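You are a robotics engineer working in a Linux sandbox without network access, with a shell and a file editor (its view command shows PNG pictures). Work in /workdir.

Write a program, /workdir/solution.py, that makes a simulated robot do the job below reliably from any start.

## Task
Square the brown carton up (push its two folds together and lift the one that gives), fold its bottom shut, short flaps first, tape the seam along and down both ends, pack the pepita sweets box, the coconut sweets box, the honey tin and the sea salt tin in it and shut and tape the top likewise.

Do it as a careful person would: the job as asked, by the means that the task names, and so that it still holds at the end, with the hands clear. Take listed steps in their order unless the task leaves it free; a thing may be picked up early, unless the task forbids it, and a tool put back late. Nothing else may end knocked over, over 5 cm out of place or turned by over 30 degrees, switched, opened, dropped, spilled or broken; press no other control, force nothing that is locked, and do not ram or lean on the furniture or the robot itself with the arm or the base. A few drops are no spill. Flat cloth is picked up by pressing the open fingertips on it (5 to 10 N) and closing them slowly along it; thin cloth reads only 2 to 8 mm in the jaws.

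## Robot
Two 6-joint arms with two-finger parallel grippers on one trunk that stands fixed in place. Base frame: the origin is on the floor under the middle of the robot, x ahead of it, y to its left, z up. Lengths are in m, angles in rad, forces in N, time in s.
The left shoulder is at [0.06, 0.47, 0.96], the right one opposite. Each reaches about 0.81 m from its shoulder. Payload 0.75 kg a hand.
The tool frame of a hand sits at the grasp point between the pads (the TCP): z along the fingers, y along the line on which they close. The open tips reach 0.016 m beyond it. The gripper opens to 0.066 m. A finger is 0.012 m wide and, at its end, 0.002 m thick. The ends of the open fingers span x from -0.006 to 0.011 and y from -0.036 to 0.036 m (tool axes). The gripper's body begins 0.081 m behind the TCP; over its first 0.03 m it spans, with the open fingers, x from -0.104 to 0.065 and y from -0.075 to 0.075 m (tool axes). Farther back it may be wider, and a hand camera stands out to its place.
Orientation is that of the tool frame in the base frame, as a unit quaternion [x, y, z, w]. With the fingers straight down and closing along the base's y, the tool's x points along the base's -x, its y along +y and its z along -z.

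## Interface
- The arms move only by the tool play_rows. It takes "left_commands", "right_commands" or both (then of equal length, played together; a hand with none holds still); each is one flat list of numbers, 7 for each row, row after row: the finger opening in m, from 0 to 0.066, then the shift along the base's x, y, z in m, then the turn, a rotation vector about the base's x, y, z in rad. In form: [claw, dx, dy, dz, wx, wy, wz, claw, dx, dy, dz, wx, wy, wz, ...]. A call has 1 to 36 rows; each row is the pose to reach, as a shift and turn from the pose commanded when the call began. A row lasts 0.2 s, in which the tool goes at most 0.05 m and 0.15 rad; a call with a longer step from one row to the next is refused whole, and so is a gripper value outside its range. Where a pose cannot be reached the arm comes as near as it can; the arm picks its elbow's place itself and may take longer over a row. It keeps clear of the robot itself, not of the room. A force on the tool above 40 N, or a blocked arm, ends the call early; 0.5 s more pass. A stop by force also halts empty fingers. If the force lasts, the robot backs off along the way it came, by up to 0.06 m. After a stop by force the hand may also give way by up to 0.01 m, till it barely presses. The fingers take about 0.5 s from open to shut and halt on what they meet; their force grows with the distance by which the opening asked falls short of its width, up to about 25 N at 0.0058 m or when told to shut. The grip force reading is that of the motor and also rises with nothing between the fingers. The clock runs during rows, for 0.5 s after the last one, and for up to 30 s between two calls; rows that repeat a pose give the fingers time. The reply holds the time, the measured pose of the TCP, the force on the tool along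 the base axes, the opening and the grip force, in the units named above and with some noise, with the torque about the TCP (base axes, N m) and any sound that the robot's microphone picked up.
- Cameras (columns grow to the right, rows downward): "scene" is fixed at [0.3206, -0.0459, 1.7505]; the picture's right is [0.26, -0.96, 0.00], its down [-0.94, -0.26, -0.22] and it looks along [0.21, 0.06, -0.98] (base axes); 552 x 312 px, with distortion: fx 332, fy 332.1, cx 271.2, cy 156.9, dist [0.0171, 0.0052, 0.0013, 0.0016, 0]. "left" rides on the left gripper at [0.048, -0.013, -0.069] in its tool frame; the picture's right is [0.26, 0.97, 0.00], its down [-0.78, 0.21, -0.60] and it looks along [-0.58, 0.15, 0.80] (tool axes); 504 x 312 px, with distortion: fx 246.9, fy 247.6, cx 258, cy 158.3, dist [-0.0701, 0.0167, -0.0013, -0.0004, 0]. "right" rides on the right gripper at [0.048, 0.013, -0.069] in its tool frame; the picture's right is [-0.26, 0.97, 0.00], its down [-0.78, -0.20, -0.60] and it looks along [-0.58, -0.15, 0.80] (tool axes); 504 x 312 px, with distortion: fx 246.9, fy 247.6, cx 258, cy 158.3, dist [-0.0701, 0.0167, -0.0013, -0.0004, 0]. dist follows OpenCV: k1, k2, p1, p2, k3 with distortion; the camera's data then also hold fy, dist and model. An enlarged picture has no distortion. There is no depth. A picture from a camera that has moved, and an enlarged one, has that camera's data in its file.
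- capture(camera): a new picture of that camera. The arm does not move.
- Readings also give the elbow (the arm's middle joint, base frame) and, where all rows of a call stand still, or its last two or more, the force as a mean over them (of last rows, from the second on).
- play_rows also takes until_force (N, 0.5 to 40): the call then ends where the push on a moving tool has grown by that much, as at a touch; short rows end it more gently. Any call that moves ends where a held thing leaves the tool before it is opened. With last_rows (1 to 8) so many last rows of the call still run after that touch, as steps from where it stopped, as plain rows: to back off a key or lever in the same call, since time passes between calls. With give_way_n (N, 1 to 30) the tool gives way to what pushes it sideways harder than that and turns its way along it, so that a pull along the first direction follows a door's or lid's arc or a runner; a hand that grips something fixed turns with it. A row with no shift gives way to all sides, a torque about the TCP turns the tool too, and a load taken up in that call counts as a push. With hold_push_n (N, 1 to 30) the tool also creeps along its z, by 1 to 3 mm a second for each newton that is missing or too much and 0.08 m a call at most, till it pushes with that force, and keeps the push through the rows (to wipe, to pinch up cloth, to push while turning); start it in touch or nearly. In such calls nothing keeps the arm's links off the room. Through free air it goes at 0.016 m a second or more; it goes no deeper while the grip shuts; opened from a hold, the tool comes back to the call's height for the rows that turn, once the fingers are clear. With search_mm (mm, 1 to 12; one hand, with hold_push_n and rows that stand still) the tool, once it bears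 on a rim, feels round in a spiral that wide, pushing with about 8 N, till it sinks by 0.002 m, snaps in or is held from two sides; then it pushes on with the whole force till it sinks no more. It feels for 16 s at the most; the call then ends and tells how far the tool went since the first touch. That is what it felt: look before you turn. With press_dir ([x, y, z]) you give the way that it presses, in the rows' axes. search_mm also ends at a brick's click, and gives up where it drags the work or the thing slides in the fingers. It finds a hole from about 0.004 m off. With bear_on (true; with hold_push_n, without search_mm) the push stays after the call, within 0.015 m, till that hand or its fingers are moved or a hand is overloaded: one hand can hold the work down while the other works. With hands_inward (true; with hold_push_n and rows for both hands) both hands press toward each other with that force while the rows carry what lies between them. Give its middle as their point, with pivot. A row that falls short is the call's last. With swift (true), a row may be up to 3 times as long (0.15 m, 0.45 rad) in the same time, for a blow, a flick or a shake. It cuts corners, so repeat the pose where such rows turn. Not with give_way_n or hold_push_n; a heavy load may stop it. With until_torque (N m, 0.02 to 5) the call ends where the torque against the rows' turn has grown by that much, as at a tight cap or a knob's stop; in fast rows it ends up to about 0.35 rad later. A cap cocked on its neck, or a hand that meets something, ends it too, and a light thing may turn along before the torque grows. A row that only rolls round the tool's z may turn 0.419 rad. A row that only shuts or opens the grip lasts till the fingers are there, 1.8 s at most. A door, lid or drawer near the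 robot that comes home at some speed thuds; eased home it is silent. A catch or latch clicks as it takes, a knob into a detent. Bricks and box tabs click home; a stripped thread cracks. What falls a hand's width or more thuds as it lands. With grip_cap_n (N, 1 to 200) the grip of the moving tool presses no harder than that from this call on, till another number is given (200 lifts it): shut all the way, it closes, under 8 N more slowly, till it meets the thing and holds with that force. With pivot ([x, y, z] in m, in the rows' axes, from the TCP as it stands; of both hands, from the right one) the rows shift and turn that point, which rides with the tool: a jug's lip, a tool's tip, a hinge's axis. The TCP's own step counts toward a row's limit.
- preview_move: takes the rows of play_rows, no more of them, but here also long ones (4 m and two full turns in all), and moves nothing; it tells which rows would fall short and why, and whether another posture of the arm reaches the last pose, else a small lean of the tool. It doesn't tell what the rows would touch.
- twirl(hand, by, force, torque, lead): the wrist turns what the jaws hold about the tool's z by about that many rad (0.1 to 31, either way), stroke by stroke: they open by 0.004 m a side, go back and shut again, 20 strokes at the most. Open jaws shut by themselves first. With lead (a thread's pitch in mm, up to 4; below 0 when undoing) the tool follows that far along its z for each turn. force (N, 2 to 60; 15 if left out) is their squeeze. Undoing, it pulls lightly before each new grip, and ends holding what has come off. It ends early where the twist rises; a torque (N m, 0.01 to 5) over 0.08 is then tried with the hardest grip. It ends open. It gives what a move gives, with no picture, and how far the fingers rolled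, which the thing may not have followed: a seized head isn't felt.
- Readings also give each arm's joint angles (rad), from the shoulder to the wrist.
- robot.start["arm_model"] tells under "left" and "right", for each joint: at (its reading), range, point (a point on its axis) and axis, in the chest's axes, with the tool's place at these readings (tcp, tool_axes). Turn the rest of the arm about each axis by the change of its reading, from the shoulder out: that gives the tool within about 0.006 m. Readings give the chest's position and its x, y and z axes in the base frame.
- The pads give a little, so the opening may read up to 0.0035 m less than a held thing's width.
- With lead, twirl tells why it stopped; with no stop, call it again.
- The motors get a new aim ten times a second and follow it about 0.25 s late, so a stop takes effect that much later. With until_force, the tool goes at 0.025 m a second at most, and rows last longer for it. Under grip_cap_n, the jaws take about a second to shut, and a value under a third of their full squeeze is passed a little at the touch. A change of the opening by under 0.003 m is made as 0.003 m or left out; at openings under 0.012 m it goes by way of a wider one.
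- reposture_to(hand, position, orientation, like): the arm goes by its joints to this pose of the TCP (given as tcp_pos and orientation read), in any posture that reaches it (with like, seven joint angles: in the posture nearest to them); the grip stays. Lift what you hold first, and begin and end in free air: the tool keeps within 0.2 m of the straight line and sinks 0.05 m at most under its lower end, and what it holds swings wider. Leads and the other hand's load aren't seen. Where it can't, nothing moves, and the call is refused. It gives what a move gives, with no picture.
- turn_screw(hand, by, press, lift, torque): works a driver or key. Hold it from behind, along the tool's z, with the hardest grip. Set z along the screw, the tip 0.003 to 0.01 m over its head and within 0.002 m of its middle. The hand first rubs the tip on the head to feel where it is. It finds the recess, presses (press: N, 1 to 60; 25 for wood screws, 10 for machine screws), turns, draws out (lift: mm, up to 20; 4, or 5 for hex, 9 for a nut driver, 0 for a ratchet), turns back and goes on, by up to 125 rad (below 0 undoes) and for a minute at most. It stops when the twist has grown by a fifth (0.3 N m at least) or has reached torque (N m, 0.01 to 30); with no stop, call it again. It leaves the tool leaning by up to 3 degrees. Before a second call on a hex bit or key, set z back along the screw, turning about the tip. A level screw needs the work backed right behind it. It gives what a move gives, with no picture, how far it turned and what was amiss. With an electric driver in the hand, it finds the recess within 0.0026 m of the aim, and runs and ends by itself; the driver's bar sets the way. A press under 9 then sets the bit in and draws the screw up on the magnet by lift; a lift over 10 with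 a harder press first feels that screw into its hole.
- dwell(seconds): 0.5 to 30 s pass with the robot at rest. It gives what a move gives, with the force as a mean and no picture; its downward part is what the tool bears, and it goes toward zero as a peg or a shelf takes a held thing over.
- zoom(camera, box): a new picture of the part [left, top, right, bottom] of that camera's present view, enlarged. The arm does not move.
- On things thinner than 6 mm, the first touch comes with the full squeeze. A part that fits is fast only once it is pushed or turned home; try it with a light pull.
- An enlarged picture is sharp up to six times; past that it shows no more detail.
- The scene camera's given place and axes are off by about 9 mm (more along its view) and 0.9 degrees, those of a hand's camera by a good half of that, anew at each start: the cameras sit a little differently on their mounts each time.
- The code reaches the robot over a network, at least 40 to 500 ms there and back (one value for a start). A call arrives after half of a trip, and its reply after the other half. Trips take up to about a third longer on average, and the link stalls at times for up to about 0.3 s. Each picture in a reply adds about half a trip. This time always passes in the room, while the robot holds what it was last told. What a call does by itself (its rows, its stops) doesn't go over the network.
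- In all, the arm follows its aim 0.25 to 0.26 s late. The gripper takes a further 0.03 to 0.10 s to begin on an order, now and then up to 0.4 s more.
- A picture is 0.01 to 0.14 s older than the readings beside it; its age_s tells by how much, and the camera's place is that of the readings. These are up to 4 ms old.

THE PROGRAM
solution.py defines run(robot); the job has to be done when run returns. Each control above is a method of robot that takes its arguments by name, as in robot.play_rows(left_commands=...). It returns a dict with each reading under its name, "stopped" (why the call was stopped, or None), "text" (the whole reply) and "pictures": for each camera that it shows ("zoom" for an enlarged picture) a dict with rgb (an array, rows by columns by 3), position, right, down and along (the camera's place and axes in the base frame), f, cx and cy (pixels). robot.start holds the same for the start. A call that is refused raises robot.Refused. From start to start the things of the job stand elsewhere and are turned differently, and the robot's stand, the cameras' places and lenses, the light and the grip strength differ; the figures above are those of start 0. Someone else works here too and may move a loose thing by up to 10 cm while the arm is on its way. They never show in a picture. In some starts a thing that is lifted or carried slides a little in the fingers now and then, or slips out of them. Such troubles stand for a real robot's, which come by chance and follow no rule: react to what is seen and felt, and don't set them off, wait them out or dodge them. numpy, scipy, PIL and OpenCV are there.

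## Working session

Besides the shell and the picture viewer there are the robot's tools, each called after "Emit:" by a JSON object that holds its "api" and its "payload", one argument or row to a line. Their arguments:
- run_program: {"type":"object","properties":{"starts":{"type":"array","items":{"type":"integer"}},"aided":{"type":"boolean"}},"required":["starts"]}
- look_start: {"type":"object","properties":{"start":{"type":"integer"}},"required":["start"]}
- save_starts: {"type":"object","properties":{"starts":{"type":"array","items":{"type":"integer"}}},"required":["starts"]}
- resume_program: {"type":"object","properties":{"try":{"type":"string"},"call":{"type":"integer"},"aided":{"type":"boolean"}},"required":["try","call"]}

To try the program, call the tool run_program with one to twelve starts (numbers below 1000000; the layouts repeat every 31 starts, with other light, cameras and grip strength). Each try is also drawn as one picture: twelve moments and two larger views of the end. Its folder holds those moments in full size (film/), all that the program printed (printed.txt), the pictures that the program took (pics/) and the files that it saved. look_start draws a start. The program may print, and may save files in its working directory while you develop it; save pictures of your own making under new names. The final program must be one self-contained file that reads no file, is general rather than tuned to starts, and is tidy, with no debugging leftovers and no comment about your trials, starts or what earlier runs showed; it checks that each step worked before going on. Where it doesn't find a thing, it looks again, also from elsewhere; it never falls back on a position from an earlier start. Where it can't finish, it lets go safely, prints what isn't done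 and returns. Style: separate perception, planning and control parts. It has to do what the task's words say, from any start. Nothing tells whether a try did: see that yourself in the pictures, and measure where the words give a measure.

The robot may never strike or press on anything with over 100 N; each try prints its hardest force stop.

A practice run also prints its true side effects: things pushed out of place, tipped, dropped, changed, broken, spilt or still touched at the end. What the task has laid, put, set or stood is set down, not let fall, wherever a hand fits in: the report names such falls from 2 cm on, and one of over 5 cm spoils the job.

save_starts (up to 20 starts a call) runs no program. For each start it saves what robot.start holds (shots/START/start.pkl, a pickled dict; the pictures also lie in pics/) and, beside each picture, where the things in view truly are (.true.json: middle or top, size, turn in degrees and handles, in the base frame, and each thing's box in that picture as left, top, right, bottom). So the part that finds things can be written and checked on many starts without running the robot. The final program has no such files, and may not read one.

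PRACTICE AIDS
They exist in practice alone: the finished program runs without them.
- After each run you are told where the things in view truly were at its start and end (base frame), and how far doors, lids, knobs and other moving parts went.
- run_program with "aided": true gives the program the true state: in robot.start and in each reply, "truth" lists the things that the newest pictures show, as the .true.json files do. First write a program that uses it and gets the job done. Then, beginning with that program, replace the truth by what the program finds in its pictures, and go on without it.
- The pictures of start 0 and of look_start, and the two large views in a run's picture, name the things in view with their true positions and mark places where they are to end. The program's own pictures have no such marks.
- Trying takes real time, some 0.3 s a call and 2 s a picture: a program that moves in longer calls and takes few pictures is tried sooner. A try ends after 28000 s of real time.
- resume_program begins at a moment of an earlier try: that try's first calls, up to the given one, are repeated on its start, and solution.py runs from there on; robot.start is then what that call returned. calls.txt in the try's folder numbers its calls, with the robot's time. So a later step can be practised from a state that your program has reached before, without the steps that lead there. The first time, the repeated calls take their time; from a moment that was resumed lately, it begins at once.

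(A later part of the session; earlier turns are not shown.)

```bash
cd /workdir; ls; wc -l part/*.py
```

```text
__pycache__
exp
part
pics
runs
shots
solution.py
src
start0
tools
  192 part/0_geometry.py
  222 part/1_perception.py
  269 part/2_shapes.py
  162 part/3_planning.py
  264 part/4_strokes.py
  149 part/4z_plans.py
  188 part/5_control.py
  130 part/6_lookout.py
  289 part/7_job.py
 1865 total
```

```bash
cd /workdir; cat part/4_strokes.py; cat exp/h2.py
```

```text
# ======================================================================================================
# Planning: the hands' paths for each piece of work
# ======================================================================================================

def raised(pose, height):
    return shift(z=height) @ pose


def backed(pose, distance):
    return pose @ shift(z=-distance)


def joined(*paths):
    return np.concatenate([np.reshape(path, (-1, 4, 4)) for path in paths])


def hovering(path, height=0.05):
    return joined(raised(path[0], height), path)


def slid(start, end, count=13):
    """Poses from one to another that is shifted and turned about the upright."""
    part = np.linspace(0, 1, count)
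    return at(part[:, None] * place_of(end - start)) @ spun(start, 0, 0, part * yaw_of(end @ inverse(start)))


def in_fold(side, hold, wall=0.0, tilt=0.0, gap=0.0):
    """A hand's closed tips in its fold, with the right wall lifted by `wall` and the lowest one by `tilt`."""
    (pitch, lean, along), (wall, tilt, gap) = hold, np.broadcast_arrays(np.radians(wall), np.radians(tilt), gap)
    if side == 'left':
        return shift(along, gap, CARD + 0.205 * np.sin(tilt)) @ aimed(-90, pitch, -90) @ about_y(-lean)
    tips = shift(along, -0.2 * np.cos(tilt) - 0.14 * np.cos(wall) - gap, CARD + 0.005 * np.sin(tilt) + 0.14 * np.sin(wall))
    return tips @ aimed(90, pitch, 90) @ about_y(-lean)


# Steeper or more leaning hands would meet the fold's upper lip before their tips are in its groove.
FOLD_HOLDS = [(pitch, lean, along) for pitch, lean in ((50, 0), (48, 12), (48, -12), (54, 0), (47, 24), (52, 12))
              for along in (-0.02, -0.038)]
LIFTED = 78                # so far the right wall is lifted, which leaves room for the left hand
OVERBENT = 137             # so far the creases are bent for them to spring back to square


def opening_up(side, hold, flat):
    return hovering(flat @ in_fold(side, hold, (2, 2, 45, LIFTED), gap=(0.014, 0, 0, 0)), 0.03)


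def overbending(side, holds, flat, bed):
    """A hand's path as the opened carton is brought to the bed, bent past square there and let go."""
    return joined(flat @ in_fold(side, holds[0], LIFTED, 25),
                  bed @ in_fold(side, holds[1], (LIFTED, LIFTED, LIFTED, 82, 87, 87),
                                (35, OVERBENT - LIFTED, 35, 18, 6, 6), (0, 0, 0, 0, 0, 0.012)))


def squaring(side, holds, flat, bed):
    return joined(opening_up(side, holds[0], flat), overbending(side, holds, flat, bed))


def pressing_flat(lean):
    return shift(-0.02, -0.15, 2.8 * CARD) @ aimed(0, 90 - lean)


# From the flat carton's frame to that of the squared one, which lies with its bottom toward the robot.
LYING = shift(0, -0.1, HALF_WIDE + CARD / 2) @ about_y(-90) @ about_z(90)
ON_FLAPS, ON_BOTTOM = HALF_HIGH + FLAP, HALF_HIGH + CARD


def pinch(carton, flap, along, depth, lean, roll):
    """A hand that has a flap between its fingers, in the carton's frame."""
    hinge = at(moved(carton.shear, [place_of(HINGES[flap])])[0]) @ about_z(90 * flap - carton.skew * (1 - flap % 2))
    return hinge @ about_y(-carton.upper[flap]) @ shift(0, along, FLAP - depth) @ aimed(90, 90 - lean, roll)


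PINCH_LEANS = (-20, 0.005), (-30, 0), (-40, -0.005), (-48, -0.015)


def standing_up(lying, standing):
    """The carton's poses as it is tipped up over its far edge while it is brought round to where it is to stand."""
    part = np.linspace(0, 1, 19)
    tip = 90 * np.minimum(part * 1.3, 1)
    yaw = wrapped(yaw_of(standing) - yaw_of(lying))
    middle = place_of(lying) + part[:, None] * place_of(standing - lying)
    middle[:, 2] = (standing[2, 3] + ON_FLAPS * (np.sin(np.radians(tip)) - 1)
                    + (HALF_WIDE + CARD / 2) * np.cos(np.radians(tip)))
    return at(middle) @ about_z(yaw * part ** 2) @ at(-place_of(lying)) @ lying @ about_x(tip)


def on_flap(flap, angle, radius, along=0.0):
    """The point on a flap's outer face, as a pose with the carton's axes."""
    return at(place_of(HINGES[flap] @ about_y(-np.asarray(angle)) @ shift(0.003, along, radius)))


def against_flap(pose, flap, angle):
    return -(pose @ HINGES[flap] @ about_y(-angle))[:3, 0]


FINGER_TAPER = 0.445       # how fast a finger thickens from its tip

# A push on an upright flap's face would shove the light carton away, so the closed fingers' sloping side bears down
# on its edge. Each row: the flap's angle, where on it they bear, how far their tips jut beyond that, and their pitch.
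NEAR_FOLD = ((0, 0.082, 0.02, 4), (0, FLAP, 0.02, 4), (28, FLAP, 0.016, 12), (42, FLAP, 0.016, 20),
             (58, FLAP, 0.016, 23), (75, FLAP, 0.016, 25), (92, FLAP, 0.016, 29))
LONG_FOLD = NEAR_FOLD[:2] + tuple((angle, FLAP, 0.019, pitch) for angle, pitch in ((28, 12), (42, 20), (58, 23), (75, 25), (89, 26)))
FAR_FOLD = ((0, 0.082, 0.02, 40), (0, FLAP, 0.02, 40), (28, FLAP, 0.02, 33), (42, FLAP, 0.02, 35),
            (58, FLAP, 0.018, 44), (75, 0.054, 0, 54), (90, 0.052, 0, 64))
SHORT_PUSHES = np.outer((0, 4, 9, 7, 5, 5, 6), -Z)
LONG_PUSHES = np.outer((0, 5, 11, 9, 8, 7, 8), -Z) + np.outer((0, 0, 2, 2, 1.5, 1, 0), -X)      # in the hinge's axes


def folding(flap, rows, along, yaw, roll):
    angle, radius, beyond, pitch = np.transpose(rows)
    return hovering(on_flap(flap, angle, radius, along) @ aimed(yaw, pitch) @ shift(-FINGER_TAPER * beyond, 0, beyond)
                    @ about_z(roll), 0.03)


def easing_off(path):
    """The way back from a fold, on which the flap rises without the tips catching on its edge."""
    return raised(path[:-5:-1], vec(0.003, 0.01, 0.02, 0.035))


ASTRIDE = 0.055            # the opening of a hand that stands astride a wall or a flap


def nipping(lean, side):
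    """The right hand comes down astride the near wall, where it can nip the near flap against that wall.

    It leans toward the robot, and a little to one side so that its camera clears the long flaps.
    """
    hand = about_y(-lean) @ aimed(90, 90 + 8 * side, 90 + 90 * side)
    inner_tips = shift(vec(0.022, 0.04, 0.047, 0.046, 0.039) - HALF_LONG, -0.022 * side,
                       vec(0.06, 0.045, 0.028, 0.003, -0.022) + HALF_HIGH - CARD)
    return hovering(inner_tips @ hand @ shift(y=-side * ASTRIDE / 2), 0.03)


PRESSING = vec(24, 42, 58, 75, 90)       # the angles through which a flap that has sprung back is pressed down again


def backing(yaw):
    """The left hand's closed tips stand at the near wall, so that the carton cannot slide toward the robot."""
    return shift(-HALF_LONG - vec(0.025, 0.003), -0.022, 0.03) @ aimed(yaw, 28, -90)


def holding_far_short(pitch):
    """The right hand stands astride the right flap, and its inner finger brings the far flap down."""
    tip = on_flap(FAR, PRESSING + 4, 0.052, -0.028)
    return hovering(tip @ aimed(0, pitch - (90 - PRESSING) / 5) @ shift(y=-ASTRIDE / 2), 0.035)


def folding_left_long(yaw):
    """The left hand creases the left flap, lets it rise and presses it down again with its tips short of the seam."""
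    crease = folding(LEFT, LONG_FOLD, 0.04, yaw, -90)
    return joined(crease, easing_off(crease), on_flap(LEFT, PRESSING, 0.053, 0.04) @ aimed(yaw, 35, -90))


def across_seam(yaw):
    """The left hand's closed fingers lie on both long flaps."""
    return hovering([shift(-0.058, -0.016, HALF_HIGH + 0.003) @ aimed(yaw, 26, -90)], 0.02)


def beside_seam(yaw):
    return hovering([shift(-0.02, 0.046, HALF_HIGH + 0.003) @ aimed(yaw, 30, -90)], 0.02)


# The hand on the tape gun's handle, in the gun's frame.
ON_HANDLE = shift(-0.045, -0.018, -0.018) @ aimed(0, 90)
GUN_MASS, GUN_BALANCE = 0.5, moved(inverse(ON_HANDLE), [(0.02, -0.005, 0)])[0]
CARRIED_GUN = tuple((*moved(inverse(ON_HANDLE), [(x, y, 0)])[0], radius) for x, y, radius in (
    (0.038, 0.0095, 0.054), (0.135, -0.04, 0.024), (0.1, -0.03, 0.03), (-0.1, -0.018, 0.017), (-0.14, -0.018, 0.017)))


def hoisting(gun):
    """The lying tape gun's poses as it is rolled upright on its roller's end, so that it cannot droop."""
    roll = np.linspace(0, 90, 16)
    turns = about_x(roll) @ about_z(-np.interp(roll, (0, 40, 90), (0, 45, 70)))
    foot = ROLLER @ shift(z=-GUN_HALF_THICK)
    lift = ROLLER_RADIUS * length(turns[:, :2, 2]) + np.interp(roll, (60, 90), (0, 0.04))
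    return gun @ foot @ shift(z=lift) @ turns @ inverse(foot)


def roller_at(x, z, pitch):
    """The tape gun's pose in the carton's frame, its roller at x along the seam and z over the shut face."""
    return shift(x, 0, z + HALF_HIGH + 0.003) @ about_y(pitch) @ about_x(90) @ inverse(ROLLER)


# The legs of the tape gun's stroke: the roller's places as for roller_at, and its push along x and z.
TAPE_STROKE = {'before': ([(0.138, -0.06, 80)], (0, 0)),
               'onto': ([(0.112, -0.06, 80)], (-4, 0)),
               'up': ([(0.112, 0.004, 80)], (-4, 2)),
               'round': ([(0.108, 0.014, 78), (0.09, 0.016, 72)], (-2, 0)),
               'bear': ([(0.08, 0.01, 68)], (-2, -6)),
               'over': ([(0.03, 0.008, 60)], (-2, -7)),
               'along': ([(-0.04, 0.008, 48), (-0.1, 0.008, 36)], (-2, -6)),
               'beyond': ([(-0.115, 0.005, 36), (-0.118, -0.01, 36)], (0, -2)),
               'against': ([(-0.112, -0.015, 36)], (4, -2)),
               'down': ([(-0.112, -0.06, 36)], (4, -2)),
               'cut': ([(-0.115, -0.062, 66)], (4, -2)),
               'off': ([(-0.14, -0.06, 60), (-0.14, 0.05, 55)], (0, 0))}


def taping(*legs):
    return roller_at(*np.transpose([place for leg in legs for place in TAPE_STROKE[leg][0]])) @ ON_HANDLE


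def carrying_gun(spot, carton_pose):
    """The hand's way from over the spot where the tape gun is hoisted to the stroke's start, and back from its end."""
    over = raised(hoisting(spot)[-1], 0.02)
    beside = carton_pose @ shift(y=-0.15)
    return (joined(over, beside @ roller_at(0.135, -0.05, 75)) @ ON_HANDLE,
            joined(beside @ roller_at(-0.04, 0.05, 62), over) @ ON_HANDLE)


BALANCE = -0.011           # the height of the half shut carton's centre of mass


def pivoting(yaw, pitch):
    """The left hand's closed tips, which come to the left wall for the carton to turn on."""
    return hovering(shift(0, HALF_WIDE + vec(0.025, 0.002), BALANCE) @ aimed(yaw, pitch))


def driving(pitch):
    """The right hand's open tips, which come to the right wall to turn the carton."""
    return hovering(shift(0, -HALF_WIDE - vec(0.025, 0.002), BALANCE) @ aimed(90, pitch, 180))


def turning_over(side, path, start, end, sense):
    """A hand's way on from the end of its path at the wall: up, half a turn, down and off again."""
    hand = shift(z=-BALANCE) @ path[-1]
    first, last = start @ shift(z=BALANCE), end @ shift(z=-BALANCE - 0.002)
    frames = joined([raised(first, 0.06)] * 7, raised(last, 0.035), last, last, raised(last, 0.05))
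    hands = np.array([hand] * len(frames))
    if side == 'right':
        hands[:7] = at(place_of(hand)) @ aimed(90, 0, 180 + sense * np.linspace(0, 180, 7))
        hands[7:] = hand @ about_z(180)
    hands[-2:, 1, 3] = path[0][1, 3]
    return frames @ hands


class Stroke(NamedTuple):
    """A piece of work for one hand, with the paths in the carton's frame that would do it, the best first."""

    side: str
    opening: float
    paths: list
    carried: tuple = ()


SEALING = {
    'tape the seam': Stroke('right', 0.023, [taping(*TAPE_STROKE)], CARRIED_GUN),
    'fold the far flap': Stroke('right', 0, [folding(FAR, FAR_FOLD, (yaw - 5) / 700, yaw, 90) for yaw in (5, 15)]),
    'fold the near flap': Stroke('left', 0, [folding(NEAR, NEAR_FOLD, 0.008, yaw, -90) for yaw in (-10, -18, -26)]),
    'nip the near flap': Stroke('right', ASTRIDE, [nipping(lean, side) for lean in (4, 12) for side in (1, -1)]),
    'back the carton': Stroke('left', 0, [backing(yaw) for yaw in (-20, -35, -45)]),
    'hold the far flap': Stroke('right', ASTRIDE, [holding_far_short(pitch) for pitch in (78, 72)]),
    'fold the left flap': Stroke('left', 0, [folding_left_long(yaw) for yaw in (-90, -75, -62, -52)]),
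    'fold the right flap': Stroke('right', 0, [folding(RIGHT, LONG_FOLD, 0.03, yaw, 90) for yaw in (90, 75)]),
    'hold the flaps': Stroke('left', 0, [across_seam(yaw) for yaw in (-72, -62, -52)]),
    'hold the carton': Stroke('left', 0, [beside_seam(yaw) for yaw in (-85, -70, -55)]),
}
STROKES = {
    **SEALING,
    'bear the carton': Stroke('left', 0, [pivoting(yaw, pitch) for pitch in (14, 22, 30) for yaw in (-90, -75, -60)]),
    'turn the carton': Stroke('right', OPEN, [driving(pitch) for pitch in (12, 20, 28)]),
}



def main(job):
    self = job; pose = job.carton.pose; R = pose[:3, :3]
    self.right.contact = place_of(inverse(ON_HANDLE) @ ROLLER)
    def go(tag, places, px, pz, speed=0.04, down=14):
        self.rig.sounds = ''
        path = pose @ roller_at(*np.transpose(places)) @ ON_HANDLE
        self.rig.follow({'right': path, 'left': [self.left.goal] * len(path)}, speed, {'right': R @ vec(px, 0, pz), 'left': R @ vec(-0.6 * px, 0, -down)})
        g = inverse(pose) @ self.right.pose @ inverse(ON_HANDLE) @ ROLLER
        print(DEV['n'], tag, self.rig.sounds, self.right.force.round(), self.left.force.round(), (place_of(g) * 1e3 - [0, 0, 53]).round(), round(math.degrees(-math.asin(g[2, 0]))), g[[0, 2], 2].round(2), self.right.width, DEV['truth']['brown carton']['centre'])
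    go('onto', [(0.114, -0.055, 80)], -4, 0)
    go('onto', [(0.114, -0.055, 80)] * 2, -8, 0)
    go('up', [(0.114, -0.035, 80)], -7, 2)
    go('up', [(0.114, -0.015, 80)], -7, 2)
    go('up', [(0.114, 0.002, 80)], -5, 2)
    go('round', [(0.108, 0.012, 78), (0.09, 0.012, 72)], -2, -3)
    go('bear', [(0.08, 0.01, 68)], -2, -7)
    go('over', [(0.03, 0.008, 60)], -2, -7)
    self.rig.move('left', raised(self.left.goal, 0.03))
    self.bear_down('left', joined(*[self.begin('hold the carton')] * 2), (2, 12))
    go('along', [(-0.04, 0.008, 48), (-0.1, 0.008, 36)], -2, -7, down=12)
    go('beyond', [(-0.115, 0.005, 36), (-0.118, -0.01, 36)], 0, -2)
    go('against', [(-0.114, -0.015, 36)], 6, -2)
    go('down', [(-0.114, -0.035, 36)], 6, -2)
    go('down', [(-0.114, -0.055, 36)], 6, -2)
    for x, p in ((-0.114, 50), (-0.116, 60), (-0.12, 68), (-0.124, 74)):
        go('cut', [(x, -0.055, p)], 5, -2)
    go('off', [(-0.145, -0.06, 66)], 0, 0)
    go('off', [(-0.145, 0.05, 55)], 0, 0)
    self.rig.move('left', raised(self.left.goal, 0.06))
    self.rig.move('right', pose @ shift(y=-0.15) @ roller_at(-0.04, 0.05, 62) @ ON_HANDLE)
    for sx in (1, -1):
        t = moved(pose, [(0.104 * sx, 0, 0.02)])[0]
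        q, eyes = self.planner.viewpoints('left', t, 0.15, 0.45, 200000)
        s = unit(eyes - t) @ (R[:, 0] * sx); print(len(q), s.max())
        self.lookout.hand_view('left', q[s.argmax()])
```

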